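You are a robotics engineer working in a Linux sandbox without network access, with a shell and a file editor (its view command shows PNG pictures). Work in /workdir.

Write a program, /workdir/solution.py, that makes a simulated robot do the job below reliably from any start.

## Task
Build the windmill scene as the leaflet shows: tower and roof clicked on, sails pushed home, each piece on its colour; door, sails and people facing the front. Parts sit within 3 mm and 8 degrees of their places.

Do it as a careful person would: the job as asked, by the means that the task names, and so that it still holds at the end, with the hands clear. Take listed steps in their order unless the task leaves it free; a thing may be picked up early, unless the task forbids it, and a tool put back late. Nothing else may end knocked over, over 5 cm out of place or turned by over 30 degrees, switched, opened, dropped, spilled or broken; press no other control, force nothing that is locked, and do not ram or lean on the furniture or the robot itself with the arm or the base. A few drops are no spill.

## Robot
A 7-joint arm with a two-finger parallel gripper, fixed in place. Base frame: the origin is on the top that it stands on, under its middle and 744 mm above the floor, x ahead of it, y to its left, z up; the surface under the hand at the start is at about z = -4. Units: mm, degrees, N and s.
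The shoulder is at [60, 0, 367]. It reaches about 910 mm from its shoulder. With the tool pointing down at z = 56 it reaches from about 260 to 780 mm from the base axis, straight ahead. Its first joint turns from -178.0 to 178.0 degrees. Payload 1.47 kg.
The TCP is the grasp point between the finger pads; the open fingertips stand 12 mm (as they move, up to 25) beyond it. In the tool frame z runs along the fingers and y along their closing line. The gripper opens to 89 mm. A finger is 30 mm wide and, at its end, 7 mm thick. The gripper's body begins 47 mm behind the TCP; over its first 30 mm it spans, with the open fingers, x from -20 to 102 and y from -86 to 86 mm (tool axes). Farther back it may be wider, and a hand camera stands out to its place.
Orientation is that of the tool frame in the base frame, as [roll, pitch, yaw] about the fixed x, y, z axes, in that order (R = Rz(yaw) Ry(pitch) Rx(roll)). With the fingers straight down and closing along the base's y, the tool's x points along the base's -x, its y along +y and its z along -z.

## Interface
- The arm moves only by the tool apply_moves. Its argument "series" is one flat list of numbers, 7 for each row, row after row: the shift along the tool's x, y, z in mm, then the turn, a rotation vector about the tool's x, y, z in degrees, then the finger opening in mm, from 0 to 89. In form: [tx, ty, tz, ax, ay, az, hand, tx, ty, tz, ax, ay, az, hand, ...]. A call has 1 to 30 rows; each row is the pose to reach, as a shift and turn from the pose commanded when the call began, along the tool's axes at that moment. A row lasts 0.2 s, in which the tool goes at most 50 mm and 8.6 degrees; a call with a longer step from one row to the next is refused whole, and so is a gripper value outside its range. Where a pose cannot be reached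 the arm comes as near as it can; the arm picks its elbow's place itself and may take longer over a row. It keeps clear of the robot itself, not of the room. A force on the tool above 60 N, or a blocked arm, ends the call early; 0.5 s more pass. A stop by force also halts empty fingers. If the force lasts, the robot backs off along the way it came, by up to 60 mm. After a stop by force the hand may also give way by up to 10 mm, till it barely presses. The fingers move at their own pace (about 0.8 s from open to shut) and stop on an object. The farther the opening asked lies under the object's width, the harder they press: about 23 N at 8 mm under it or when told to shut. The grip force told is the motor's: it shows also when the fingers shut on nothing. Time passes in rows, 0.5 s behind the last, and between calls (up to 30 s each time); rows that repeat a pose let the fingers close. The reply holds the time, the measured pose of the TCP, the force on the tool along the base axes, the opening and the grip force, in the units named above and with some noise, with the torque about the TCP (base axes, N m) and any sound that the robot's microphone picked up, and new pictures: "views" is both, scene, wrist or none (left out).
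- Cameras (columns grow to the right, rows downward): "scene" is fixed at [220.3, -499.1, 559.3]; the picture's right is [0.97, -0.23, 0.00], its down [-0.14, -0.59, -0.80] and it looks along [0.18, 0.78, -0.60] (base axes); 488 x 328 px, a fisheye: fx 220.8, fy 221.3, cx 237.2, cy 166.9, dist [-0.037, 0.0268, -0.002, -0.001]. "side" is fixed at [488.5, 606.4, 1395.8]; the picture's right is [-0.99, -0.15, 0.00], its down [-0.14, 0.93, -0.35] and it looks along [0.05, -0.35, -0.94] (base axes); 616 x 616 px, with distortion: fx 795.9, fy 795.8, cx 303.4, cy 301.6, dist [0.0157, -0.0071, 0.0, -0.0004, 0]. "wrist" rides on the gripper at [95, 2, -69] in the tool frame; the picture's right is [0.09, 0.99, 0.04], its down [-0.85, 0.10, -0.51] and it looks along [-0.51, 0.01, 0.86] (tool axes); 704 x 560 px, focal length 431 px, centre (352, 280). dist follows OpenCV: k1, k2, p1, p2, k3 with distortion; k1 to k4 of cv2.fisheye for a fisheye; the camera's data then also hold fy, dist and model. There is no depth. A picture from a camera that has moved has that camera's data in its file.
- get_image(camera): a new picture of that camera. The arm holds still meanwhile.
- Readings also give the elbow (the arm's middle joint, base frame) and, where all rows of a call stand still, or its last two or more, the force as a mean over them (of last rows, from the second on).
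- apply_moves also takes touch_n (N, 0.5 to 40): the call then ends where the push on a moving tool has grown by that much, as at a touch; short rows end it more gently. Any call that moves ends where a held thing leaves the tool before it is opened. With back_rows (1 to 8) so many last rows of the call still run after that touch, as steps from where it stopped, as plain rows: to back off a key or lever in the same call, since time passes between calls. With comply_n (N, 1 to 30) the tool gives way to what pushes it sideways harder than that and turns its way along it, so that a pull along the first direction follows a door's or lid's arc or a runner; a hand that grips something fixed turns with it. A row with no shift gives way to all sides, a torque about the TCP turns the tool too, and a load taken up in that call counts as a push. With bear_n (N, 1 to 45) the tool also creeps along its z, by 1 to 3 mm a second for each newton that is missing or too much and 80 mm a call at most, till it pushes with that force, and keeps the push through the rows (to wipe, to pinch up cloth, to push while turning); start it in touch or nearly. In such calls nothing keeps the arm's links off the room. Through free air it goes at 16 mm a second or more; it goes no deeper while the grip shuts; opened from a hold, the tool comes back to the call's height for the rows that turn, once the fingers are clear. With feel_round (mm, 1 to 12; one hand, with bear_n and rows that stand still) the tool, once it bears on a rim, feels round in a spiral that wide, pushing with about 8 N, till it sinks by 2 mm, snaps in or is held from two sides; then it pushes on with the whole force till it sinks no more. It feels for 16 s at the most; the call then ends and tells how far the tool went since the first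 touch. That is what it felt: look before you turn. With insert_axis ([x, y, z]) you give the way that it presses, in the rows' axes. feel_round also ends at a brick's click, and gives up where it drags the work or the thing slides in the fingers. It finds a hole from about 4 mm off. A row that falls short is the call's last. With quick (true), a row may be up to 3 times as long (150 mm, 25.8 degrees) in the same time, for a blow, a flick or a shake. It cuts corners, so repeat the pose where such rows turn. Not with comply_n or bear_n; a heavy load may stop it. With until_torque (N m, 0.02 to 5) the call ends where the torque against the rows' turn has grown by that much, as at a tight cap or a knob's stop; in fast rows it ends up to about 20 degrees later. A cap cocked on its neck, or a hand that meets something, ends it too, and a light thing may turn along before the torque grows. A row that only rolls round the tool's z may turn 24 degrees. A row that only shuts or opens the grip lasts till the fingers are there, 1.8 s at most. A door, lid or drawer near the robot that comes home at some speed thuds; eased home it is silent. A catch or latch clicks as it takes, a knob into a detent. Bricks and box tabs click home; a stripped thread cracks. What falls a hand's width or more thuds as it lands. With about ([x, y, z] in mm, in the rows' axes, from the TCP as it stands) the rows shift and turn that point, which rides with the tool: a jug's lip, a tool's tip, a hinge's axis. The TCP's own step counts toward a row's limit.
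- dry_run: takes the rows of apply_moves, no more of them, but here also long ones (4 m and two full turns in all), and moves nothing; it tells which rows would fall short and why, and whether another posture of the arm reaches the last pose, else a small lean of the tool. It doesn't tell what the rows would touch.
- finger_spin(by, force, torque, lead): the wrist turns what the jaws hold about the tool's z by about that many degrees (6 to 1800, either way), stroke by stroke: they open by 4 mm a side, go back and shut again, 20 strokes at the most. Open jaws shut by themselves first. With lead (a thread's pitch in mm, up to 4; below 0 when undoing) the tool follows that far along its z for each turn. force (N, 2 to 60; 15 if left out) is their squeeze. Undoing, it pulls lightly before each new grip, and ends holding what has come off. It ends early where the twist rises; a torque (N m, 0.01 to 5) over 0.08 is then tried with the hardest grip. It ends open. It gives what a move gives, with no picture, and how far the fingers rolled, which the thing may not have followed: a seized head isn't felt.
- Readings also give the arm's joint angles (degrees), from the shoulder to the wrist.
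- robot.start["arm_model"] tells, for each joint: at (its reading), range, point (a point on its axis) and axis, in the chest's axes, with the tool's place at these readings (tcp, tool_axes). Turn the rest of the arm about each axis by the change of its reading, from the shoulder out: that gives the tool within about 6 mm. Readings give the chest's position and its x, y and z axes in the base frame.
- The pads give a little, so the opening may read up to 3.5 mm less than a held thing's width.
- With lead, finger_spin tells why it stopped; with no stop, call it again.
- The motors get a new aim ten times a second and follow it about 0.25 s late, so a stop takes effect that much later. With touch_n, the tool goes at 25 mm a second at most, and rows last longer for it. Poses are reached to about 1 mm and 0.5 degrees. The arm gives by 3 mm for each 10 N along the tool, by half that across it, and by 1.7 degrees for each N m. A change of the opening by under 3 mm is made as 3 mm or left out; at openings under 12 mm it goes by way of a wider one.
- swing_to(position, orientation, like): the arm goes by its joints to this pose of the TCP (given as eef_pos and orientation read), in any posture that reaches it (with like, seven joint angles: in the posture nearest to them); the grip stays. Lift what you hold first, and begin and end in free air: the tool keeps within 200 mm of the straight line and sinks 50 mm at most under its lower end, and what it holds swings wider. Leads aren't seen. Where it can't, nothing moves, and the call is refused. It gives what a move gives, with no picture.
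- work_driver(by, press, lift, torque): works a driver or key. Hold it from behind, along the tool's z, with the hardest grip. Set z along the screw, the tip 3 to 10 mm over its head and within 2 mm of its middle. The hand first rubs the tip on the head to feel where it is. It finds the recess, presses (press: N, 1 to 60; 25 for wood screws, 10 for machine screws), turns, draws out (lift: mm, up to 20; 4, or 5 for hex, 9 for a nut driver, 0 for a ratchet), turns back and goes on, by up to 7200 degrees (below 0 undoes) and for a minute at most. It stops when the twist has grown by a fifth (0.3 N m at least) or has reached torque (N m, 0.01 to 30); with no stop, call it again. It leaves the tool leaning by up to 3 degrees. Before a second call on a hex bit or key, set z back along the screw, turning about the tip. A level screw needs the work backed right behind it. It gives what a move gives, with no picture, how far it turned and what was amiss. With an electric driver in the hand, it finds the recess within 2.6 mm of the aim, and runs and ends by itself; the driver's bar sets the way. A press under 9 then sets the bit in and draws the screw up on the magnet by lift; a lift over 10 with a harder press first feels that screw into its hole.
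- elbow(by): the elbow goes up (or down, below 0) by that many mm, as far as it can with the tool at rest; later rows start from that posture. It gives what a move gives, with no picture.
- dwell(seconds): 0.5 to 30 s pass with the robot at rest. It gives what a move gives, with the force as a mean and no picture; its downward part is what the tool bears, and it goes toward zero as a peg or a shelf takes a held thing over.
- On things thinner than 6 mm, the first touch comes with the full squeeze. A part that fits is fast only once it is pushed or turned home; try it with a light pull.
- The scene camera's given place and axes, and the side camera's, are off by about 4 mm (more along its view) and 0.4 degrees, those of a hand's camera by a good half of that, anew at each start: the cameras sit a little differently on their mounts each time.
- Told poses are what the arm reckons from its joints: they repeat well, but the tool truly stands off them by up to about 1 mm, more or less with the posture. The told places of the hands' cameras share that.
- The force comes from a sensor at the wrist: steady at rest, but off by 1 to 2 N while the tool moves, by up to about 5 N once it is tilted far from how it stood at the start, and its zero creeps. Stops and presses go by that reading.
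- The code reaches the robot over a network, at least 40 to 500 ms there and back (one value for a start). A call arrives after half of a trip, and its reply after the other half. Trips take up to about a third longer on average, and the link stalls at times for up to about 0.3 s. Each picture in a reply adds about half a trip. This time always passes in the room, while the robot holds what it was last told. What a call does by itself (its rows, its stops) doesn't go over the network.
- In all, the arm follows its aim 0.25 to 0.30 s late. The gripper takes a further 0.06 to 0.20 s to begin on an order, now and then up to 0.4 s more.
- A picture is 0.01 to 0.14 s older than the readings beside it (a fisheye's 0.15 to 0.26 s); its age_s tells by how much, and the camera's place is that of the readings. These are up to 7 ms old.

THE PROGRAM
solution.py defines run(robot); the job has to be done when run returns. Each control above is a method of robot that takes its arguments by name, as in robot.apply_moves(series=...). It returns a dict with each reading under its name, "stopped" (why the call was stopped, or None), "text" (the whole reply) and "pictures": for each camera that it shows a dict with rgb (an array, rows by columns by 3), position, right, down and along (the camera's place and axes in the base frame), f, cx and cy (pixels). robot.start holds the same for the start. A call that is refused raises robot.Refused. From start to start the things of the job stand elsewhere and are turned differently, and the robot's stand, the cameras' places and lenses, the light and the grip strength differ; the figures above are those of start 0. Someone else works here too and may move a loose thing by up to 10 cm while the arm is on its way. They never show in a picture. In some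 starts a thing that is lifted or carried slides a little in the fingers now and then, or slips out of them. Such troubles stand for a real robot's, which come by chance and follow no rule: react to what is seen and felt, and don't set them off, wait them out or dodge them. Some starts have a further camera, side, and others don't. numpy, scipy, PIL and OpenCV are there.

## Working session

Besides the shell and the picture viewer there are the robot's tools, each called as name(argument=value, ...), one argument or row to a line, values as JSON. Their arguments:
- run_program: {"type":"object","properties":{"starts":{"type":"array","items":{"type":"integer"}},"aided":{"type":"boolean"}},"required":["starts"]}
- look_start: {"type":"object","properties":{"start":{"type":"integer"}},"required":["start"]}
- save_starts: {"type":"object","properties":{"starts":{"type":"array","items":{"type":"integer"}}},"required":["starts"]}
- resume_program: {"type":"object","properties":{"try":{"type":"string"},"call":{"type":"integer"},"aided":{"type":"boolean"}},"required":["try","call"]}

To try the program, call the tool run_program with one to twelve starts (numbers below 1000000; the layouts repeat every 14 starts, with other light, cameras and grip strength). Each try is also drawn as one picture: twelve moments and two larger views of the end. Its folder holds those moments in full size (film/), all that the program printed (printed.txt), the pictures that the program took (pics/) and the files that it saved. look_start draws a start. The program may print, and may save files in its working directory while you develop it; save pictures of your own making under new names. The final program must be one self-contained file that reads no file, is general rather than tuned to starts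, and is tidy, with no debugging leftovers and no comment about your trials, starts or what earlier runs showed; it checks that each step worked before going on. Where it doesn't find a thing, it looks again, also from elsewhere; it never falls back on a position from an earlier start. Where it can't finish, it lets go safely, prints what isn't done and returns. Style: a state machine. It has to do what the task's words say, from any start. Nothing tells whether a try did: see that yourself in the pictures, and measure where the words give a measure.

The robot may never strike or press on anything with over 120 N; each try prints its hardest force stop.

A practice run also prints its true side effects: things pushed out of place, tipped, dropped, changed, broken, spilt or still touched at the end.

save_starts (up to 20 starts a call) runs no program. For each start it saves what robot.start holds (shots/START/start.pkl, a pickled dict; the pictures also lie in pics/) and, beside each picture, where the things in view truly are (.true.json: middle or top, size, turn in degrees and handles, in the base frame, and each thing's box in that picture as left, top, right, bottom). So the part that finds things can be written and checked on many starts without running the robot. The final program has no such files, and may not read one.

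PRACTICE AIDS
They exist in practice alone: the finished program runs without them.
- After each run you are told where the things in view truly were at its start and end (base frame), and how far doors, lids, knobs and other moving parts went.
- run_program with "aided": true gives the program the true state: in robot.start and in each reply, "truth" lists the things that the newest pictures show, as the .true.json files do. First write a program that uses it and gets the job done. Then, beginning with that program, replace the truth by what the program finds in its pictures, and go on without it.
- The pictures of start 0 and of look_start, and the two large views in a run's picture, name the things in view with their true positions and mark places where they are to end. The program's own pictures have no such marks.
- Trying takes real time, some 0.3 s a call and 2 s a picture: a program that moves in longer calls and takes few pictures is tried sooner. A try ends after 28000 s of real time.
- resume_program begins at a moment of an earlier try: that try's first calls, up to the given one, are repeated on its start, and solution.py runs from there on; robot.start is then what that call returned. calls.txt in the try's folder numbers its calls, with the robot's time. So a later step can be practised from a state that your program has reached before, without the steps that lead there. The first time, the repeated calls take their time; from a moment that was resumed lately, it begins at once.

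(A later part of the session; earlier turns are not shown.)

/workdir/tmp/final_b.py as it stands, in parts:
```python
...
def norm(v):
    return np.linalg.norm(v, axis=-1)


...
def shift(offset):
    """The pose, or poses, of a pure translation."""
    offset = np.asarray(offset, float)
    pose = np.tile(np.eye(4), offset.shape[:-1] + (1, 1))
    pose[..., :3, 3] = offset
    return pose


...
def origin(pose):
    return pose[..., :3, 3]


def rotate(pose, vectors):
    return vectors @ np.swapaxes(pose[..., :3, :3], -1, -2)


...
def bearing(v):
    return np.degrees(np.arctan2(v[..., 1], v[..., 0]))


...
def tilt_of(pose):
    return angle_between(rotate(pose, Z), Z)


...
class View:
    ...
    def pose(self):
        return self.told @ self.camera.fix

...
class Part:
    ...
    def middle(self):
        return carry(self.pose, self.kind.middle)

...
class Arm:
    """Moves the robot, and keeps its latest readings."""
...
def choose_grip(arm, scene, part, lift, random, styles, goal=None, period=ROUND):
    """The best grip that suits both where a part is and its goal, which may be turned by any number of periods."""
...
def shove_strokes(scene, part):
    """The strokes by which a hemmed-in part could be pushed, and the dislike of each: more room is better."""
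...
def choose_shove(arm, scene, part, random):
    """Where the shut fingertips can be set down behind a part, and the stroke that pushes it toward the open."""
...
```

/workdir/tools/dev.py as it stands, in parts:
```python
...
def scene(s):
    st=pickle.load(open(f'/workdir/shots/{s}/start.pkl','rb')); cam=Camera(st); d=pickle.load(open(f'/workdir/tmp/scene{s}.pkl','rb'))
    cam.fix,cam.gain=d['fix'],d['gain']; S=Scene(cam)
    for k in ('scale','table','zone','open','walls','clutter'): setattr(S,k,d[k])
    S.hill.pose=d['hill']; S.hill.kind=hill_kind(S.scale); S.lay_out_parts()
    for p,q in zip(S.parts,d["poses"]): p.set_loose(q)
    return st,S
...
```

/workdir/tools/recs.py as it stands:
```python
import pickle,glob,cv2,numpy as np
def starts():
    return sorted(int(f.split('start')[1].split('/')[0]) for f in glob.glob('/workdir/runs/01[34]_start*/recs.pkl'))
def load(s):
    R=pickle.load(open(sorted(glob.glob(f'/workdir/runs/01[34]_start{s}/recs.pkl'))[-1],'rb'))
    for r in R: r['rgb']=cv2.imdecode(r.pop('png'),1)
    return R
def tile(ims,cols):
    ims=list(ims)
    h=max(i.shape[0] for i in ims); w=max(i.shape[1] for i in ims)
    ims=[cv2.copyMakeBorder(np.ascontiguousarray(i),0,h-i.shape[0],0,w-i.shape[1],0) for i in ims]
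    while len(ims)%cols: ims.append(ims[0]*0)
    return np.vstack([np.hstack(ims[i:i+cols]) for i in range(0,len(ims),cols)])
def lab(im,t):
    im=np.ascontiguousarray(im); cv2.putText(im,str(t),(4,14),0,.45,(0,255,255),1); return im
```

```bash
cd /workdir && sed -n 1,420p src/60_job.py
```

```text
# ---------------------------------------------------------------- the job

TRIES = 16                              # how often a part is gone for before it is given up
NEAR_ENOUGH, TRUE_ENOUGH = 2.6, 4.0     # how far a part just seated may be seen from its place, in mm and degrees
STILL_GOOD = 3.0, 6.0                   # the same, in the last look over the scene
HOME = 1.0                              # how proud the sails may be seen to stand without a further push
RESTING, FAINT_TOUCH, LIGHT_TOUCH, FIRM_TOUCH, HARDEST_PRESS = 1.3, 1.5, 3, 6, 52      # forces in N
NUDGES = [(0, 0), (0, 0), (1.8, 0), (-1.8, 0), (0, 1.5), (0, -1.5), (3.6, 0), (-3.6, 0)]
SLIDES = [4, 8, 12, 16, 20]             # how far a part may have slid down between the pads, and how it may have swung
SWINGS = lattice((-6, 6, 3), (0, 0, 1), (-3, 9, 3), (0, 0, 1), (-54, 54, 6), (0, 0, 1))


class State(Enum):
    MAP = auto()        # survey the table and measure the hill
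    CHOOSE = auto()     # take up the next part in the leaflet's order
    SEARCH = auto()     # find what is not where it was
    INSPECT = auto()    # look closely at how the part stands
    PICK = auto()
    SHOVE = auto()      # push it out from where the fingers have no room
    PARK = auto()       # set it down in the open, as upright as can be, to be gripped anew
    SEAT = auto()
    CHECK = auto()      # look closely at how it sits
    PRESS = auto()
    PUSH = auto()       # push sails that stand proud home
    TRIM = auto()       # turn the seated sails true
    REVIEW = auto()     # look over the whole scene
    RECOVER = auto()
    FINISH = auto()
    DONE = auto()


class Builder:
    """The state machine.  Each state is the method of its name, and gives the next state."""

    def __init__(self, robot):
        self.arm, self.random = Arm(robot), np.random.default_rng(0)
        self.scene = self.eye = self.part = self.opening = self.way_out = self.parking = None
        self.visits, self.unfound = Counter(), set()

    def run(self):
        state = State.MAP
        while state is not State.DONE:
            self.visits[state] += 1
            try:
                state = getattr(self, state.name.lower())()
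            except (Setback, self.arm.robot.Refused) as setback:
                print(f"{state.name.lower()}: {setback}")
                state = State.RECOVER if self.visits[State.RECOVER] < 40 else State.FINISH

    def map(self):
        arm, start = self.arm, self.arm.robot.start
        scene = self.scene = Scene(Camera(start))
        self.eye = Eye(arm, scene)
        if self.visits[State.MAP] > 3:
            return State.FINISH
        outward = (origin(arm.pose) - arm.chain.shoulder) * [1, 1, 0]
        arm.move_by((400 - arm.pose[2, 3]) * Z - unit(outward) * max(0, norm(outward) - 380))
        views = self.eye.survey(13 * (self.visits[State.MAP] - 1))
        scene.camera.balance(views, origin(pose_in(start)))
        scene.hill.set_loose(scene.find_hill(views))
        if scene.measure_hill(views, (16, 8, 4, 2)) < FOUND:
            raise Setback("the hill was not found")
        scene.map_table(views)
        scene.lay_out_parts()
        scene.search(scene.parts[0], views)
        scene.camera.learn_cast(views, scene.known())
        for part in scene.parts:
            scene.search(part, views)
        if len(scene.lost()) > len(scene.parts) / 2:
            return State.MAP
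        scene.map_clutter(views)
        close = []
        for outlook in (OVERHEAD, ACROSS, ACROSS, DETAIL, DETAIL):
            close += self.eye.look(scene.hill.middle, scene.hill, outlook, close)
        scene.measure_hill(close or views, (10, 5, 3, 2))
        scene.lay_out_parts()
        return State.CHOOSE

    def choose(self):
        scene = self.scene
        if not scene.parts:
            return State.MAP
        wanted = [part for part in scene.parts if not part.done and part.tries < TRIES and scene.can_take(part)]
        if not wanted:
            return State.REVIEW
        self.part = wanted[0]
        self.part.tries += 1
        if self.part.lost or scene.lost() - self.unfound:
            return State.SEARCH
        return State.CHECK if self.part.seated else State.INSPECT

    def search(self):
        scene, views = self.scene, self.eye.survey(self.random.uniform(-15, 15))
        scene.search_hill(views)
        for part in scene.parts:
            if part.lost and not part.seated:
                scene.search(part, views)
            if part.lost:
                self.search_closely(part, views)
        self.unfound = scene.lost()
        scene.map_clutter(views)
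        return State.CHOOSE

    def search_closely(self, part, survey):
        """Looks round the place where a part was last known to be.  The loose parts there may have moved too."""
        scene, views = self.scene, []
        place = scene.hill.middle if part.pose is None else part.middle
        for outlook in (OVERHEAD, OVERHEAD, ACROSS, ACROSS):
            views += self.eye.look(place, part, outlook, views)
        for other in scene.neighbours(part):
            if not other.seated and norm(other.middle - place) < 80:
                scene.search(other, views)
        if not (part.seated and scene.measure_seated(part, views)):
            scene.search(part, views + survey * part.seated)

    def inspect(self):
        scene, part, views = self.scene, self.part, []
        place, standing = part.middle, tilt_of(part.pose) < 15
        side = bearing(rotate(part.pose, -Y if standing else Z)) if part.kind.marks or not standing else None
        for _ in range(2):
            views += self.look_at(part, views, None if views else side)
        if not scene.search(part, views) or norm(part.middle - place) > 25:
            part.lose()
            return State.CHOOSE
        if part.seated:
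            return State.CHECK
        if PAINT["water"] in part.kind.paints:
            scene.find_top(part, views)
        part.front_seen = self.seek_front(part, views)
        return State.PICK

    def seek_front(self, part, views):
        """Adds views from round a standing part till one faces its front.  Tells whether its turn is known."""
        if not part.kind.marks:
            return True
        side = None
        for _ in range(4 if tilt_of(part.pose) < 15 else 0):
            side = yaw_of(part.pose) - 90 if self.scene.find_front(part, views) else None
            sides = np.array([bearing(origin(view.pose) - part.middle) for view in views])
            if side is not None and abs(wrap(sides - side)).min() < 55:
                break
            views += self.look_at(part, views, side)
        return side is not None

    def look_at(self, part, earlier, side):
        views = self.eye.look(part.middle, part, CLOSE, earlier, side)
        if part.lost:
            raise Setback(f"the {part.name} is no longer where it was")
        return views

    def pick(self):
        arm, scene, part, kind = self.arm, self.scene, self.part, self.part.kind
        lift = rotate(scene.goal(part), STANDOFF * Z) if part.seated else STANDOFF * Z
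        grip, after = self.plan_pick(lift)
        if grip is NO_GRIP:
            return State.CHOOSE if part.seated else State.SHOVE
        self.opening = grip.width + PLAY
        arm.narrow_fingers(self.opening)
        self.come_to(shift(lift) @ part.pose @ grip.pose, grip.joints)
        arm.set_fingers(self.opening)
        self.confirm_place(self.eye.snap())
        arm.reach(shift(0.85 * lift) @ part.pose @ grip.pose)
        arm.reach(part.pose @ grip.pose, CAREFUL, FIRM_TOUCH)
        arm.set_fingers(0)
        if not (grip.width - 8 if after is State.SEAT else 5) < arm.width < grip.width + 6:
            arm.set_fingers(self.opening)
            raise Setback(f"the fingers did not close on the {part.name}")
        held = inverse(arm.pose) @ part.pose
        arm.load = Load(shift(-carry(held, kind.middle)[1] * Y) @ held, kind.boxes, arm.width)
        part.set_loose(None)
        arm.move_by(0.3 * lift, CAREFUL)
        self.withdraw()
        return after

    def plan_pick(self, lift):
        """A grip for the part, and whether it goes straight to its seat with it or is first set down on the table."""
        scene, part = self.scene, self.part
        best_of = partial(choose_grip, self.arm, scene, part, lift, self.random)
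        direct = best_of(proper_grips, scene.goal(part), part.kind.period) if part.front_seen else NO_GRIP
        if direct.cost < (np.inf if part.tries > 1 else 12):
            return direct, State.SEAT
        self.parking = shift(scene.parking_place(part.middle))
        detour = best_of(proper_grips, self.parking)
        if detour is NO_GRIP and not part.seated and tilt_of(part.pose) > 15:
            detour = best_of(makeshift_grips)
        return (direct, State.SEAT) if direct.cost < detour.cost + 4 else (detour, State.PARK)

    def shove(self):
        arm, part = self.arm, self.part
        shove = choose_shove(arm, self.scene, part, self.random)
        if shove.cost == np.inf:
            part.tries += TRIES // 4
            raise Setback(f"there is no room to get at the {part.name}")
        arm.narrow_fingers(0)
        self.come_to(shove.pose @ shift(-STANDOFF * Z), shove.joints)
        self.confirm_place(self.eye.snap())
        arm.reach(shove.pose, CAREFUL, LIGHT_TOUCH)
        arm.move_by(shove.stroke, CREEP, touch=LIGHT_TOUCH)
        part.set_loose(arm.pose @ inverse(shove.pose) @ part.pose)
        arm.slide(shove.pose, CAREFUL)
        self.withdraw()
        return State.CHOOSE

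    def confirm_place(self, view):
        """A last look before gripping."""
        part = self.part
        if part.seated:
            self.confirm_host(part.host, [view])
            return
        if not part.lost:
            pose, quality = sight(part.shape, self.scene.unhidden([view], part, part.middle), part.pose,
                                  shift(part.middle), [2, 2, FIXED, FIXED, FIXED, FIXED], (8, 4, 2))
            if quality > CONFIRMED and norm(origin(pose) - origin(part.pose)) < 3.5:
                part.pose = pose
                return
        raise Setback(f"the {part.name} is no longer where it was")

    def come_to(self, standoff, joints):
        if not self.arm.travel(standoff, joints, self.scene.obstacles()):
            raise Setback("there is no clear way for the arm")
        self.way_out = standoff

    def bring_over(self, axis, goals, dislike=0):
        """Carries the held part to the standoff of the handiest of some goals, and gives that one."""
        arm, lift = self.arm, STANDOFF * axis
        tools = goals @ inverse(arm.load.pose)
        joints, cost = arm.appraise(tools, lift, self.scene.obstacles(), self.opening)
        best = np.argmin(cost + leaning(tools) + dislike)
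        if cost[best] == np.inf:
            raise Setback(f"the {self.part.name} can't be put down as it is held")
        self.come_to(shift(lift) @ tools[best], joints[best])
        return goals[best]

    def measure_load(self, view, spread):
        """Finds how the part sits in the fingers.  The spread goes across the pads, between them and along its axis."""
        kind, load = self.part.kind, self.arm.load
        pose, between = view.tool @ load.pose, rotate(view.tool, Y)
        pinch = shift(kind.middle) @ turn(Z, bearing(load.pose[1, :3]) + 90)
        found = sight(kind.shape, [view], pose, pose @ pinch, spread, (8, 4, 2))
        if found.quality < FOUND:
            pads, lever = view.tool @ shift((fingertip(load.width) - 8) * Z), min(0.15 + tilt_of(pose) / 100, 1)
            swung = twisted(pose, SWINGS * [1, 1, 1, 1, lever, 1], pads)
            swung = swung[resemblance(kind.shape, [view], swung).argmax()]
            other = max(sight(kind.shape, [view], swung, swung @ pinch, [3, 1, 3, 1, 4, 4], (12, 8, 4, 2)),
                        *(sight(kind.shape, [view], slid, slid @ pinch, spread, (8, 4, 2))
                          for slid in shift(np.outer(SLIDES, between * between[2] - Z)) @ pose), key=quality_of)
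            if other.quality > 1.25 * max(found.quality, CONFIRMED):
                found = other
        if found.quality > CONFIRMED:
            self.arm.load = load._replace(pose=inverse(view.tool) @ found.pose)

    def park(self):
        arm, scene = self.arm, self.scene
        self.measure_load(self.eye.snap(), self.part.kind.slack)
        place, self.parking = self.parking, None
        if place is None:
            place = shift(scene.parking_place(origin(arm.pose) + self.random.normal(0, 100, 3)))
        goal = self.bring_over(Z, *self.ways_to_park(place))
        if arm.slide(shift(40 * Z) @ goal @ inverse(arm.load.pose), CAREFUL, 2, LIGHT_TOUCH):
            arm.move_by(-55 * Z, CREEP, touch=LIGHT_TOUCH)
        if tilt_of(goal) > 15:
            self.way_out = arm.pose @ shift(-STANDOFF * Z)
        self.let_go()
        return State.CHOOSE

    def ways_to_park(self, place):
        """The poses in which the held part could be left at a place, and the dislike of each.

        Best it stands.  Else it lies so that a leaning hand gets at its top, or is left as it hangs.
        """
        arm, kind = self.arm, self.part.kind
        standing = place @ turn(Z, yaw_of(self.scene.hill.pose) + SPINS)
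        next_grips = standing @ shift(50 * Z) @ turn(Y, 220)
        awkward = np.minimum(arm.appraise(next_grips, 0 * Z, self.scene.obstacles(), self.opening)[1], 20)
        hanging = kind.grounded(turn(X, 180) @ arm.load.pose)
        ways = [(standing, abs(wrap(SPINS)) / 90), (standing @ hanging, awkward + 300)]
        for tilt in kind.tilts[1:]:
            lying = kind.grounded(turn(Y, tilt) @ turn(Z, -bearing(arm.load.pose[2, :3])))
            ways.append((standing @ shift(4 * Z) @ lying, awkward + 20 + tilt))
        return [np.concatenate(column) for column in zip(*ways)]

    def let_go(self):
        arm, part = self.arm, self.part
        part.pose, arm.load = arm.pose @ arm.load.pose, None
        arm.set_fingers(self.opening)
        self.withdraw()

    def withdraw(self):
        if self.way_out is not None:
            way_out, self.way_out = self.way_out, None
            if not self.arm.slide(way_out):
                self.arm.slide(way_out)

    def seat(self):
        arm, scene, part, kind = self.arm, self.scene, self.part, self.part.kind
        self.bring_over(self.axis(), part.alike(scene.goal(part)))
        views, clicks = self.take_aim([]), arm.clicks
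        for nudge in NUDGES:
            arm.reach(self.aim(kind.sunk + 14))
            self.take_aim(views)
            arm.reach(self.aim(kind.sunk + 4, nudge), CAREFUL)
            views, free_force = [], arm.force
            if self.lower_in(free_force) if self.axis()[2] > 0.5 else self.push_in(free_force):
                break
            arm.move_by((kind.sunk + 6 - min(self.shortfall(), kind.sunk)) * self.axis(), CAREFUL)
        else:
            scene.hill.lose()
            part.host.done = False
            raise Setback(f"the {part.name} does not go in")
        part.seated, part.clicked = True, arm.clicks > clicks
        arm.relax(self.axis(), free_force + RESTING * Z)
        self.let_go()
        return State.CHECK

    def lower_in(self, free_force):
        """Lowers the held part into its seat, feeling round if it meets the rim.  Tells whether it went in."""
        arm, sunk = self.arm, self.part.kind.sunk
        limit = min(sunk / 2 + 0.3, 6)
        for _ in range(2):
            if self.shortfall() > limit and (arm.force - free_force)[2] < FAINT_TOUCH:
                arm.move_by(-(self.shortfall() + 5) * Z, CREEP, touch=LIGHT_TOUCH)
        felt_in = self.shortfall() > limit and arm.feel_round(-Z, LIGHT_TOUCH)
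        if felt_in or self.shortfall() <= limit:
            return True
        arm.load = arm.load._replace(pose=arm.load.pose @ shift(np.clip(sunk - self.shortfall(), -3, 3) * Z))
        self.measure_load(self.eye.snap(), [2, 1, FIXED, FIXED, 2, 2])
        return False

    def push_in(self, free_force):
        """Pushes the held part level into its seat, so lightly that the hill stays put.  Tells whether it went home."""
        arm, stuck = self.arm, 0
        for _ in range(16):
            before = self.shortfall()
            free = arm.move_by(-min(before + 7, 16) * self.axis(), CREEP / 2, touch=FAINT_TOUCH)
            stuck = stuck + 1 if before - self.shortfall() < 2.8 else 0
            if self.shortfall() < -5 or stuck > (0 if self.shortfall() < 5 else 2):
                break
            if not free:
                arm.pause()
                aside = arm.give_way(self.axis(), free_force)
                arm.move_by(0.7 * aside / max(norm(aside), 0.06) + 1.5 * self.axis(), rest=1)
        return self.shortfall() < 5

    def axis(self):
        """The way out of the part's seat."""
        return rotate(self.scene.goal(self.part), Z)

    def aim(self, clearance, nudge=(0, 0)):
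        """The tool's pose that holds the part so far short of its place, nudged across and between the pads."""
        load = self.arm.load
        between = unit(load.pose[1, :3] * [1, 1, 0])
        offset = clearance * Z + nudge[0] * np.cross(between, Z) + nudge[1] * between
        return self.scene.goal(self.part, self.arm.pose @ load.pose) @ shift(offset) @ inverse(load.pose)

    def shortfall(self):
        """How far the held part still has to go into its seat."""
        return (origin(self.arm.pose) - origin(self.aim(0))) @ self.axis()

    def take_aim(self, earlier):
        """Measures the held part and its seat in a new picture.  Gives the views of the seat."""
        view = self.eye.snap()
        self.measure_load(view, self.part.kind.slack)
        views = earlier + [view.behind([(self.part.kind.shape, view.tool @ self.arm.load.pose)])]
        self.confirm_host(self.part.host, views)
        return views

    def confirm_host(self, host, views):
        if not self.scene.refit(host, views):
            self.scene.hill.lose()
            raise Setback("the hill is no longer where it was")

    def check(self):
        part, views = self.part, []
        front = yaw_of(self.scene.hill.pose) - 90
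        for _ in range(2):
            views += self.look_at(part, views, None if part.kind.period == ROUND else front)
        self.confirm_host(part.host, views)
        if not self.scene.measure_seated(part, views):
            part.lose()
            raise Setback(f"the {part.name} is not in its place")
        part.front_seen = part.clicked or self.seek_front(part, views) or not part.kind.press
        good = part.clicked or (part.front_seen and self.scene.sits_well(part, NEAR_ENOUGH, TRUE_ENOUGH))
        if part.kind.spins and self.proud() > HOME and self.visits[State.PUSH] < 3:
            return State.PUSH
        if not good and part.tries < TRIES:
            part.tries += 1
            return State.TRIM if part.kind.spins and self.scene.sits_well(part, NEAR_ENOUGH, 90) else State.PICK
        if part.kind.press and not part.clicked:
            return State.PRESS
        part.done = True
        return State.CHOOSE

    def proud(self):
        """How far the seated part is short of home."""
        return (origin(self.part.pose) - origin(self.scene.goal(self.part))) @ self.axis()

    def spin(self):
        """How far the seated part is turned about its axis."""
        return yaw_of(inverse(self.scene.goal(self.part)) @ self.part.pose)

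    def poise(self, tools, dislike, outward, opening, watched):
        """Brings the fingertips 12 mm short of the handiest of some poses.  Gives its number, or None."""
        arm = self.arm
        joints, cost = arm.appraise(tools, 50 * outward, self.scene.obstacles(self.part), opening)
        best = np.argmin(cost + dislike + abs(joints - arm.joints).max(1) / 150)
        if cost[best] == np.inf:
            return None
        arm.narrow_fingers(opening)
        self.come_to(shift(50 * outward) @ tools[best], joints[best])
        arm.set_fingers(opening)
        self.confirm_host(watched, [self.eye.snap()])
        arm.reach(shift(12 * outward) @ tools[best])
        return best

    def press(self):
        part, (height, opening) = self.part, self.part.kind.press
        pitches = np.array([pitch for pitch in PITCHES if abs(pitch) <= 30])
        tools = np.vstack([upright(part.pose) @ pinches(height, p, 13 * np.sign(p), opening) for p in pitches])
        if self.poise(tools, abs(pitches).repeat(len(SPINS)) / 2, Z, opening, part) is None:
```

```bash
cd /workdir && cat tools/dev.py tools/mc2.py tools/mcshow.py; cat src/40_body.py; ls; ls -d */046* 046* 2>/dev/null
```

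```text
import sys,time,pickle,glob,os
sys.path.insert(0,'/workdir/tools')
from recs import *
for _f in sorted(glob.glob('/workdir/src/*.py')): exec(compile(open(_f).read(),_f,'exec'))
np.set_printoptions(suppress=True,precision=2,linewidth=200)
_lay=Scene.lay_out_parts
def _lay2(S): _lay(S); S.parts[2].name='sails'
Scene.lay_out_parts=_lay2
def overlay(v,shape,frame,half=None,size=256,draw=True):
    idx,l,r=shape.outline_seen(origin(inverse(frame))); px=v.pixels(carry(frame,shape.edges.middle[idx]))
    c=(px.max(0)+px.min(0))/2; h=half or (px.max(0)-px.min(0)).max()/2+8; k=size/(2*h)
    A=np.array([[k,0,-k*(c[0]-h)],[0,k,-k*(c[1]-h)]])
    im=cv2.warpAffine((255*np.clip((v.rgb*v.camera.gain)[:,:,::-1]/255,0,1)**.7).astype(np.uint8),A,(size,size),flags=cv2.INTER_CUBIC)
    if draw:
        for p in (px@A[:,:2].T+A[:,2])[v.shows(carry(frame,shape.edges.middle[idx]))]: cv2.circle(im,(int(p[0]*8),int(p[1]*8)),4,(0,255,255),-1,cv2.LINE_AA,3)
    return np.ascontiguousarray(im[::-1,::-1])
def truths(R):
    T=[]
    for r in R:
        for t in r['truth'] or []:
            if 'centre' not in t: continue
            same=[i for i,u in enumerate(T) if u['name']==t['name'] and (norm(np.subtract(u['centre'],t['centre']))<22 or any(w in t['name'] for w in ('figure','mill ','sail c','sack','well','hill')))]
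            if same: T[same[0]]=t
            else: T.append(t)
    return T
def kind_of(name):
    for k in ('hill','tower','roof','cypress','sack','well','miller','shepherd','drummer','lavender seller','water carrier'):
        if k in name and any(w in name for w in('figure','mill ','clay','plaster')): return k
    if name=='sail cross': return 'sails'
import functools
LT=functools.lru_cache(4)(lambda c:likeness_table(np.array(c))); CAST=[np.zeros(3)]
class Cam(Camera):
    def __init__(s): pass
def shapes():
    SH={'hill':Shape(hill_skins()),'tower':Shape(tower_skins()),'roof':Shape(roof_skins()),'sails':Shape(sails_skins()),'cypress':Shape(cypress_skins()),'sack':Shape(sack_skins()),'well':Shape(well_skins())}
    SH.update({k:Shape(figure_skins(*v)) for k,v in FIGURES.items()}); return SH
def scene(s):
    st=pickle.load(open(f'/workdir/shots/{s}/start.pkl','rb')); cam=Camera(st); d=pickle.load(open(f'/workdir/tmp/scene{s}.pkl','rb'))
    cam.fix,cam.gain=d['fix'],d['gain']; S=Scene(cam)
    for k in ('scale','table','zone','open','walls','clutter'): setattr(S,k,d[k])
    S.hill.pose=d['hill']; S.hill.kind=hill_kind(S.scale); S.lay_out_parts()
    for p,q in zip(S.parts,d["poses"]): p.set_loose(q)
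    return st,S
def truth_of(p,T):
    return min([t for t in T if kind_of(t['name'])==p.name.replace('left ','').replace('right ','')],key=lambda t:norm((p.middle-t['centre'])[:2]))
def rundir(s): return s if '_' in str(s) and os.path.isdir(str(s)) else os.path.dirname(sorted(glob.glob(f'/workdir/runs/{s}/views.pkl' if '_' in str(s) else f'/workdir/runs/*_start{s}/views.pkl'))[-1])
def pics(s,want=None):
    f=open(rundir(s)+'/views.pkl','rb'); out={}
    while True:
        try: p=pickle.load(f)
        except Exception: return out
        if want is None or p['n'] in want: p['rgb']=cv2.imdecode(p['jpg'],1)
        del p['jpg']; out[p['n']]=p
def view_of(p,ref=None):
    c=Cam(); r=ref or p; c.mount,c.fix,c.gain=r['mount'],r['fix'],r['gain']; c.cast=r.get('cast',CAST[0]); c.likeness=LT(tuple(c.cast)); return View(c,p,p['w'])
def survey_of(s):
    log=open(rundir(s)+'/log.txt').read().split('   hill ')[0]; n=log.count('  pic ')
    P=pics(s,range(n+7)); ref=P[n]; V=[view_of(P[i],ref) for i in range(n)]; c=V[0].camera
    S=Scene(c); S.scale,S.table=ref['scale'],ref['table']; S.hill.kind=hill_kind(S.scale); S.hill.set_loose(ref['poses']['hill'][0]); S.lay_out_parts()
    for v in V: v.camera=c
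    for p in S.parts:
        if p.name in ref['poses']: p.set_loose(ref['poses'][p.name][0])
    if not os.environ.get('NOCAST'): c.learn_cast(V,S.known()[:2]); CAST[0]=c.cast
    return P,V,S
def plan_image(S,V,extra=None):
    g=PLAN+S.table*Z; acc=np.zeros(PLAN.shape); cnt=np.zeros(PLAN.shape[:2])
    for v in V:
        q=carry(inverse(v.pose),g); ok=v.shows(q); acc[ok]+=v.rgb.reshape(-1,3)[v.index(q[ok])]*v.camera.gain; cnt+=ok
    im=(255*np.clip(acc/np.maximum(cnt,1)[...,None]/255,0,1)**.7)[...,::-1].astype(np.uint8)
    pts=S.points() if extra is None else extra; pts=pts[np.argsort(pts[:,2])]
    im[cell_at(pts)]=cv2.applyColorMap(np.uint8(np.clip(pts[:,2]/1.6,0,255))[:,None],cv2.COLORMAP_JET)[:,0]
    return np.ascontiguousarray(im[::-1,::-1])
def sections(s,pat):
    import re; out=[]
    for sec in open(rundir(s)+'/log.txt').read().split('\n== ')[1:]:
        if re.match(pat,sec): out.append((sec.split(' call')[0],[int(x) for x in re.findall(r'  pic (\d+)',sec)]))
    return out
def set_from(S,p):
    for q in (S.hill,*S.parts):
        if q.name in p['poses']: q.set_loose(p['poses'][q.name][0]); q.seated=p['poses'][q.name][1]
        else: q.pose=None
def err(part,pose,T):
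    h=part.kind.hull; mid=carry(pose,(h.max(0)+h.min(0))/2); c=[t for t in T or [] if kind_of(t['name'])==part.name.replace('left ','').replace('right ','')]
    if not c: return '?'
    t=min(c,key=lambda t:norm(mid-t['centre'])); return '%s y%.1f t%.0f/%s'%(np.round(mid-t['centre'],1),wrap(yaw_of(pose)-t['yaw'],part.kind.period),tilt_of(pose),t['tilt'])
from mcshow import *
def two(r):
    arm,S,p=case(r); rng=np.random.default_rng(0); out=[]; t=time.time()
    for k in range(3):
        s=choose_shove(arm,S,p,rng)
        if s.pose is None: out.append('X%d'%len(shove_strokes(S,p)[0])); break
        g=S.ground(p.middle); p.pose=shift(s.stroke)@p.pose; 
        if S.ground(p.middle)<g:
            while S.over_hill(p.points,12).any(): p.pose=shift(s.stroke/10)@p.pose
            p.pose=shift((S.table-g)*Z)@p.pose; out.append('fall')
        out.append('%.0f/%.0f'%(norm(s.stroke),180-tilt_of(s.pose)))
        if choose_grip(arm,S,p,90*Z,rng,makeshift_grips).cost<np.inf: out.append('ok'); break
    return ' '.join(out)+' %.0fs'%(time.time()-t)
if __name__=='__main__':
    A=pickle.load(open('/workdir/tmp/mc.pkl','rb')); R_=[r for r in A if r[3]=='none']+[r for r in A if r[3]=='cleared']
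    with Pool(2) as pool: print(' | '.join('%d: %s'%x for x in enumerate(pool.map(two,R_,1))))
from mc import *
from stuck import plan
def case(r):
    arm,S,st=base(r[0]); set_from(S,dict(poses=r[6]))
    for p in S.parts: p.done=p.seated
    return arm,S,[p for p in S.parts if p.name==r[2]][0]
if __name__=='__main__':
    R_=[r for r in pickle.load(open('/workdir/tmp/mc.pkl','rb')) if r[3]=='none']; ims=[]; print(Counter(r[2] for r in R_))
    for i,r in enumerate(R_[:54]):
        arm,S,p=case(r); im=plan(S,p,110,.78); cv2.putText(im,'%d %s t%.0f r%.0f'%(i,r[2][:6],tilt_of(p.pose),norm(p.middle)),(2,11),0,.38,(0,0,160)); ims.append(im)
    cv2.imwrite('/workdir/tmp/a.png',tile(ims,9))

# ---------------------------------------------------------------- the robot's body

WIDE_OPEN = 89
TIP_EDGES = 15, 7       # how far the shut fingertips span from their middle, along the tool's x and y
FAR = 30                # gaps beyond this count alike

# Boxes are rows of (x from, x to, y from, y to, z from, z to, radius of the edges) in their link's frame.
HAND = [(-22, 28, -53, 53, -85, -47, 6), (-38, 38, -53, 53, -155, -85, 16), (-57, -30, -16, 16, -124, -83, 2),
        (70, 113, -24, 22, -106, -57, 8), (30, 85, -12, 12, -135, -90, 8), (-20, 20, -62, 0, -185, -150, 8),
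        (-42, 42, -42, 42, -310, -115, 40)]
UPPER_ARM = [(-60, 60, -60, 60, -300, 0, 58), (-10, 110, -100, 100, -60, 60, 55)]
FOREARM = [(-50, 50, -75, 116, -60, 50, 35), (-50, 50, -50, 116, -330, 0, 45)]
WRIST = [(-120, 50, -70, 60, -50, 50, 45)]


def fingertip(opening):
    """How far the fingertips stand beyond the TCP: the fingers swing on links of 55 mm."""
    return np.sqrt(55 ** 2 - (opening / 2 - 8.9) ** 2) - 30.5


def finger_boxes(opening):
    inner, tip = opening / 2, fingertip(opening)
    spans = [(0, 7.5, -10, 0), (0, 14.5, -45, -10), (2, 25, -58, -36), (min(0, 8.5 - opening / 4), 41, -100, -52)]
    return [(-16, 16, *sorted((side * (inner + a), side * (inner + b))), tip + back, tip + front, 2)
            for side in (-1, 1) for a, b, back, front in spans]


def box_gaps(points, boxes):
    """Distances of points from boxes, negative inside."""
    radius = boxes[..., 6]
    beyond = np.maximum(boxes[..., 0:6:2] - points, points - boxes[..., 1:6:2]) + radius[..., None]
    outside = np.maximum(beyond, 0)
    return np.sqrt(np.einsum("...i,...i", outside, outside)) - radius


def lowest(poses, boxes):
    """How low some boxes reach in each pose of their frame."""
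    boxes = np.asarray(boxes)
    core = boxes[:, :6].reshape(-1, 3, 2) + boxes[:, 6, None, None] * [1, -1]
    return ((poses[:, None, 2, :3, None] * core).min(3).sum(2) - boxes[:, 6]).min(1) + poses[:, 2, 3]


def box_corners(box):
    return np.array(list(product(box[0:2], box[2:4], box[4:6])), float)


def column(middle, radius, top):
    angle, height = lattice((0, 360, 700 / radius), (0, top, 14)).T
    return np.add(middle, radius * heading(angle) + height[:, None] * Z)


# The robot's own stand: its plate, the foot under it and the mast behind.
PLATE = (-145, 144, -131, 226, 76, 104)
STAND = np.vstack([lattice((*PLATE[0:2], 9), (*PLATE[2:4], 9), (*PLATE[4:6], 28)),
                   column((0, 0, 0), 116, 76), column((-108, 178, 0), 45, 900)])


class Obstacles:
    """Points that the robot has to keep clear of, in bundles of neighbours, and the table top."""

    def __init__(self, points, table):
        points = np.resize(np.float32(points), (1, 2 ** int(np.ceil(np.log2(len(points)))), 3))
        while points.shape[1] > 32:
            widest = np.ptp(points, axis=1).argmax(1)
            order = np.take_along_axis(points, widest[:, None, None], 2).argsort(1)
            points = np.take_along_axis(points, order, 1).reshape(2 * len(points), -1, 3)
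        self.points, self.table = points, table
        self.middles = (points.max(1) + points.min(1)) / 2
        self.radii = norm(points - self.middles[:, None]).max(1)

    def gaps(self, poses, boxes):
        """How near a link's boxes come to anything, for each of the link's poses."""
        poses, boxes = np.float32(poses), np.float32(boxes)
        if len(poses) > 100:
            return np.concatenate([self.gaps(some, boxes) for some in np.array_split(poses, 2)])
        gaps = np.minimum(lowest(poses, boxes) - self.table, FAR)
        axes, places = poses[:, :3, :3], origin(poses)[:, None]
        middles = (self.middles - places) @ axes
        whole = np.where([1, 0, 1, 0, 1, 0, 1], boxes.min(0), boxes.max(0))
        pose, bundle = np.nonzero(box_gaps(middles, whole) - self.radii < gaps[:, None])
        rough = box_gaps(middles[pose, bundle][:, None], boxes)
        np.minimum.at(gaps, pose, rough.min(1) + self.radii[bundle])
        pair, box = np.nonzero(rough - self.radii[bundle, None] < gaps[pose, None])
        pose, bundle = pose[pair], bundle[pair]
        fine = box_gaps((self.points[bundle] - places[pose]) @ axes[pose], boxes[box, None])
        np.minimum.at(gaps, pose, fine.min(1))
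        return gaps


def pose_in(reading):
    pose = shift(reading["eef_pos"])
    pose[:3, :3] = Rotation.from_euler("xyz", reading["orientation"], degrees=True).as_matrix()
    return pose


class Chain:
    """The arm's joints.  Every method takes and gives many postures or poses at once."""

    def __init__(self, start):
        model = start["arm_model"]
        self.at, self.limits = np.array(model["at"]), np.array(model["range"]).T
        self.shoulder = np.add(model["point"][0], start["chest position"])
        self.points = np.add(model["point"], start["chest position"])
        self.axes = unit(model["axis"])
        self.crosses = np.cross(np.eye(3), self.axes[:, None])
        self.tool = inverse(self.motions(np.array([start["joint angles"]]))[0, 6]) @ pose_in(start)
        self.links = [(joint, self.frame(*axes), boxes) for joint, axes, boxes in
                      [(2, (2, 3, 2), UPPER_ARM), (4, (5, 5, 4), FOREARM), (5, (5, 5, 6), WRIST)]]

    def frame(self, point, y, z):
        frame = shift(self.points[point])
        frame[:3, :3] = np.stack([np.cross(self.axes[y], self.axes[z]), self.axes[y], self.axes[z]], 1)
        return frame

    def motions(self, joints):
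        """How each link is moved from where the model has it."""
        angle = np.radians(joints - self.at)[..., None, None]
        own = np.tile(np.eye(4), angle.shape)
        own[..., :3, :3] += np.sin(angle) * self.crosses + (1 - np.cos(angle)) * (self.crosses @ self.crosses)
        own[..., :3, 3] = self.points - np.einsum("njab,jb->nja", own[..., :3, :3], self.points)
        for joint in range(1, 7):
            own[:, joint] = own[:, joint - 1] @ own[:, joint]
        return own

    def poses(self, joints):
        return self.motions(joints)[:, 6] @ self.tool

    def jacobians(self, joints):
        """The tool's poses, and how the joints move it; 5 mm count as much as a degree."""
        motions = self.motions(joints)
        tool = motions[:, 6] @ self.tool
        axes = np.einsum("njab,jb->nja", motions[..., :3, :3], self.axes)
        points = np.einsum("njab,jb->nja", motions[..., :3, :3], self.points) + origin(motions)
        sweep = np.radians(np.cross(axes, origin(tool)[:, None] - points)) / 5
        return tool, np.concatenate([sweep, axes], 2).swapaxes(1, 2)

    def plain_postures(self, goals):
        """First guesses: the arm in one plane, elbow up, with its last joint turned to suit."""
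        joints = np.tile([0.0, 10, 0, 115, 0, 45, 0], (len(goals), 1))
        joints[:, 0] = bearing(origin(goals) - 150 * goals[:, :3, 2] - self.shoulder)
        tool = self.poses(joints)
        tool = swivel(tool[:, :3, 2], goals[:, :3, 2]) @ tool
        joints[:, 6] = turn_of(inverse(tool) @ goals)[:, 2]
        return joints

    def solve(self, goals, like=None, rounds=20):
        """Postures that come as near as they can to the goals, and how awkward each is (infinite if short)."""
        joints = self.plain_postures(goals) if like is None else np.array(like, float)
        for left in range(rounds, -1, -1):
            tool, jacobian = self.jacobians(joints)
            error = np.hstack([(origin(goals) - origin(tool)) / 5, turn_of(goals @ inverse(tool))])
            square = jacobian @ jacobian.swapaxes(1, 2)
            if left:
                wish = -joints * [0, 0, 0.5, 0, 0.25, 0, 0]
                wish[:, 6] = np.clip(joints[:, 6], -155, 155) - joints[:, 6]
                wish *= like is None and left > 4
                rest = error - np.einsum("nij,nj->ni", jacobian, wish)
                step = wish + (np.linalg.solve(square + 2e-3 * np.eye(6), rest[..., None]) * jacobian).sum(1)
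                joints += step / np.maximum(1, abs(step).max(1, keepdims=True) / 20)
                if like is None:
                    joints[:, 6] = wrap(joints[:, 6])
                joints[:, 3] = np.maximum(joints[:, 3], 27)
        slack = np.minimum(joints - self.limits[0], self.limits[1] - joints).min(1)
        agility = np.sqrt(abs(np.linalg.eigvalsh(square)[:, 0]))
        strain = (8 / np.maximum(slack, 1)) ** 2 + (0.1 / (agility + 1e-3)) ** 2 + (joints[:, 2] / 60) ** 2
        return joints, np.where((norm(error) < 0.15) & (slack > 3), strain, np.inf)

    def gaps(self, joints, obstacles):
        """How near the arm's links come to anything in each posture."""
        motions = self.motions(joints)
        return np.min([obstacles.gaps(motions[:, joint] @ frame, boxes) for joint, frame, boxes in self.links], 0)
__pycache__
build.sh
exp
pics
runs
shots
solution.py
src
start0
tmp
tools
runs/046_start164
runs/046_start165
runs/046_start166
runs/046_start167
```

```bash
cd /workdir && cat runs/046_start165/printed.txt; ls runs/046_start165; cat > tools/t64.py <<'EOF'
from dev import *
st,S=scene(25)
class R: start=st
arm=Arm(R); p=S.parts[2]
print(p.name,p.middle,tilt_of(p.pose),bearing(rotate(p.pose,Z)),bearing(p.middle),S.table)
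rng=np.random.default_rng(0)
base=p.pose.copy()
for d in (0,15,30,47):
    p.pose=shift(np.array([10,47,0])*d/47)@base
    a=choose_grip(arm,S,p,90*Z,rng,proper_grips); b=choose_grip(arm,S,p,90*Z,rng,makeshift_grips)
    print(d,p.middle,norm(p.middle[:2]),a.cost,b.cost,choose_shove(arm,S,p,rng).cost,len(shove_strokes(S,p)[0]))
    for g in (a,b):
        if g.pose is not None: print('   ',origin(p.pose@g.pose),180-tilt_of(p.pose@g.pose),g.joints)
EOF
cd tools && python t64.py
```

```text
pick: the part slipped from the fingers
shove: there is no room to get at the sail cross
shove: there is no room to get at the sail cross
shove: there is no room to get at the sail cross
shove: there is no room to get at the sail cross
shove: there is no room to get at the sail cross
shove: there is no room to get at the sail cross
Not done: sail cross.
calls.txt
film
film.png
pics
printed.txt
solution.py
sails [393.28 748.2   51.19] 36.118506831999206 83.57381585381157 62.27243916566749 -1.400930161097025
0 [393.28 748.2   51.19] 845.2666792038667 6.0833728039742185 inf 25.795380543919094 48
    [391.61 741.13  75.03] 38.930544128340415 [ 58.55  62.06  10.67  65.68   9.47  15.69 -29.88]
15 [396.47 763.2   51.19] 860.0391575839764 4.711865186407382 inf 24.783756575288468 48
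    [394.8  756.13  75.03] 38.930544128340415 [ 60.32  66.12   8.95  57.76  10.04  19.36 -29.19]
30 [399.66 778.2   51.19] 874.8310221933552 5.9209543835519165 inf 25.221748247789414 27
    [397.45 766.89  71.59] 38.930544128340415 [ 61.65  70.24   7.47  50.43  10.75  22.46 -28.79]
47 [403.28 795.2   51.19] 891.6173529280233 inf inf inf 36
```

```bash
cd /workdir && sed -n 420,700p src/60_job.py; ls runs/046_start165/film runs/046_start165/pics | head -40
```

```text
        if self.poise(tools, abs(pitches).repeat(len(SPINS)) / 2, Z, opening, part) is None:
            raise Setback(f"there is no room to press the {part.name}")
        part.clicked = self.bear_down()
        self.withdraw()
        if not part.clicked:
            raise Setback(f"the {part.name} did not click")
        return State.CHECK

    def bear_down(self):
        """Presses ever harder, and keeps the push straight as the arm bends.  Tells whether a click was heard."""
        arm, free_force, clicks, drift = self.arm, self.arm.force, self.arm.clicks, 0
        arm.move_by(-24 * Z, CREEP, touch=LIGHT_TOUCH)
        for _ in range(24):
            if arm.clicks > clicks or (arm.force - free_force)[2] > HARDEST_PRESS:
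                break
            aside = arm.give_way(Z, free_force)
            drift = np.clip(drift + aside / 3, -0.8, 0.8)
            arm.move_by(drift + aside - 2 * Z, rest=1)
        return arm.clicks > clicks

    def push(self):
        """Pushes on the sails' knob with the shut fingertips."""
        part, axis = self.part, self.axis()
        tools = np.vstack([part.pose @ pinches(part.kind.height, p, 14 * np.sign(p), 0) for p in (-45, -30, 30, 45)])
        if self.poise(tools, leaning(tools), axis, 0, part.host) is not None:
            self.arm.move_by(-(self.proud() + 15) * axis, CREEP / 2, touch=LIGHT_TOUCH)
            part.pose = self.scene.goal(part) @ turn(Z, self.spin())
            self.withdraw()
        return State.CHECK

    def trim(self):
        """Turns the sails true: an edge of the shut fingertips pushes squarely on the upper edge of a sail."""
        scene, part = self.scene, self.part
        true, error = part.pose @ turn(Z, -self.spin()), wrap(self.spin(), part.kind.period)
        sense = 1 if error > 0 else -1
        sail, edge = true @ turn(Z, 90 - 45 * sense), scene.scale * np.array(SAIL_EDGES[sense])
        tips = carry(sail, edge) - np.outer(np.tile(TIP_EDGES, 2), rotate(true, sense * X))
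        ends = shift(tips) @ turn(Z, yaw_of(true)) @ pinches(0, 0, 0, 0)[SPINS % 90 == 0]
        outward, stroke = rotate(sail, sense * Y), edge[0] * np.tan(np.radians(abs(error)))
        best = self.poise(shift(stroke * outward) @ ends, 0, outward, 0, part.host)
        if best is None:
            return State.PICK
        self.arm.slide(ends[best], CREEP, 2, LIGHT_TOUCH)
        part.pose = true
        self.withdraw()
        return State.CHECK

    def review(self):
        scene, views = self.scene, []
        front = yaw_of(scene.hill.pose) - 90
        for outlook, side in ((ACROSS, front - 40), (ACROSS, front + 40), (OVERHEAD, front), (ACROSS, front + 180)):
            views += self.eye.look(scene.hill.middle + 50 * Z, scene.hill, outlook, views, side)
        self.confirm_host(scene.hill, views)
        for part in scene.parts:
            part.done = part.done and scene.measure_seated(part, views) and scene.sits_well(part, *STILL_GOOD)
            part.tries = min(part.tries, TRIES - 5)
        again = self.visits[State.REVIEW] < 4 and not all(part.done for part in scene.parts)
        return State.CHOOSE if again else State.FINISH

    def recover(self):
        arm = self.arm
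        if arm.load and not arm.holds():
            arm.load, self.part.pose = None, shift([*origin(arm.pose)[:2], self.scene.ground(origin(arm.pose))])
            self.part.lose()
            arm.set_fingers(self.opening)
        self.withdraw()
        if arm.load and self.scene.obstacles().gaps([arm.pose @ arm.load.pose], arm.load.boxes) < 5:
            arm.move_by(30 * Z, CAREFUL, touch=FIRM_TOUCH)
        return State.PARK if arm.load else State.CHOOSE

    def finish(self):
        arm = self.arm
        try:
            if arm.load:
                arm.move_by((self.scene.table - arm.pose[2, 3]) * Z, CAREFUL, touch=LIGHT_TOUCH)
                self.way_out = shift(STANDOFF * Z) @ arm.pose
                self.let_go()
            joints = np.array([arm.joints[0], -30, 0, 110, 0, 70, 0])
            arm.travel(arm.chain.poses(joints[None])[0], joints, self.scene.obstacles())
        except Setback as setback:
            print(f"finish: {setback}")
        undone = [part.name for part in self.scene.parts or [self.scene.hill] if not part.done]
        print(f"Not done: {', '.join(undone)}." if undone else "The scene is built.")
        return State.DONE


def run(robot):
    Builder(robot).run()
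runs/046_start165/film:
00_0s.png
01_38s.png
02_90s.png
03_131s.png
04_197s.png
05_305s.png
06_424s.png
07_702s.png
08_823s.png
09_966s.png
10_1189s.png
11_1369s.png

runs/046_start165/pics:
000_scene.json
000_scene.png
000_side.json
000_side.png
000_wrist.json
000_wrist.png
007_wrist.json
007_wrist.png
010_wrist.json
010_wrist.png
012_wrist.json
012_wrist.png
015_wrist.json
015_wrist.png
017_wrist.json
017_wrist.png
020_wrist.json
020_wrist.png
022_wrist.json
022_wrist.png
025_wrist.json
025_wrist.png
027_wrist.json
027_wrist.png
030_wrist.json
```

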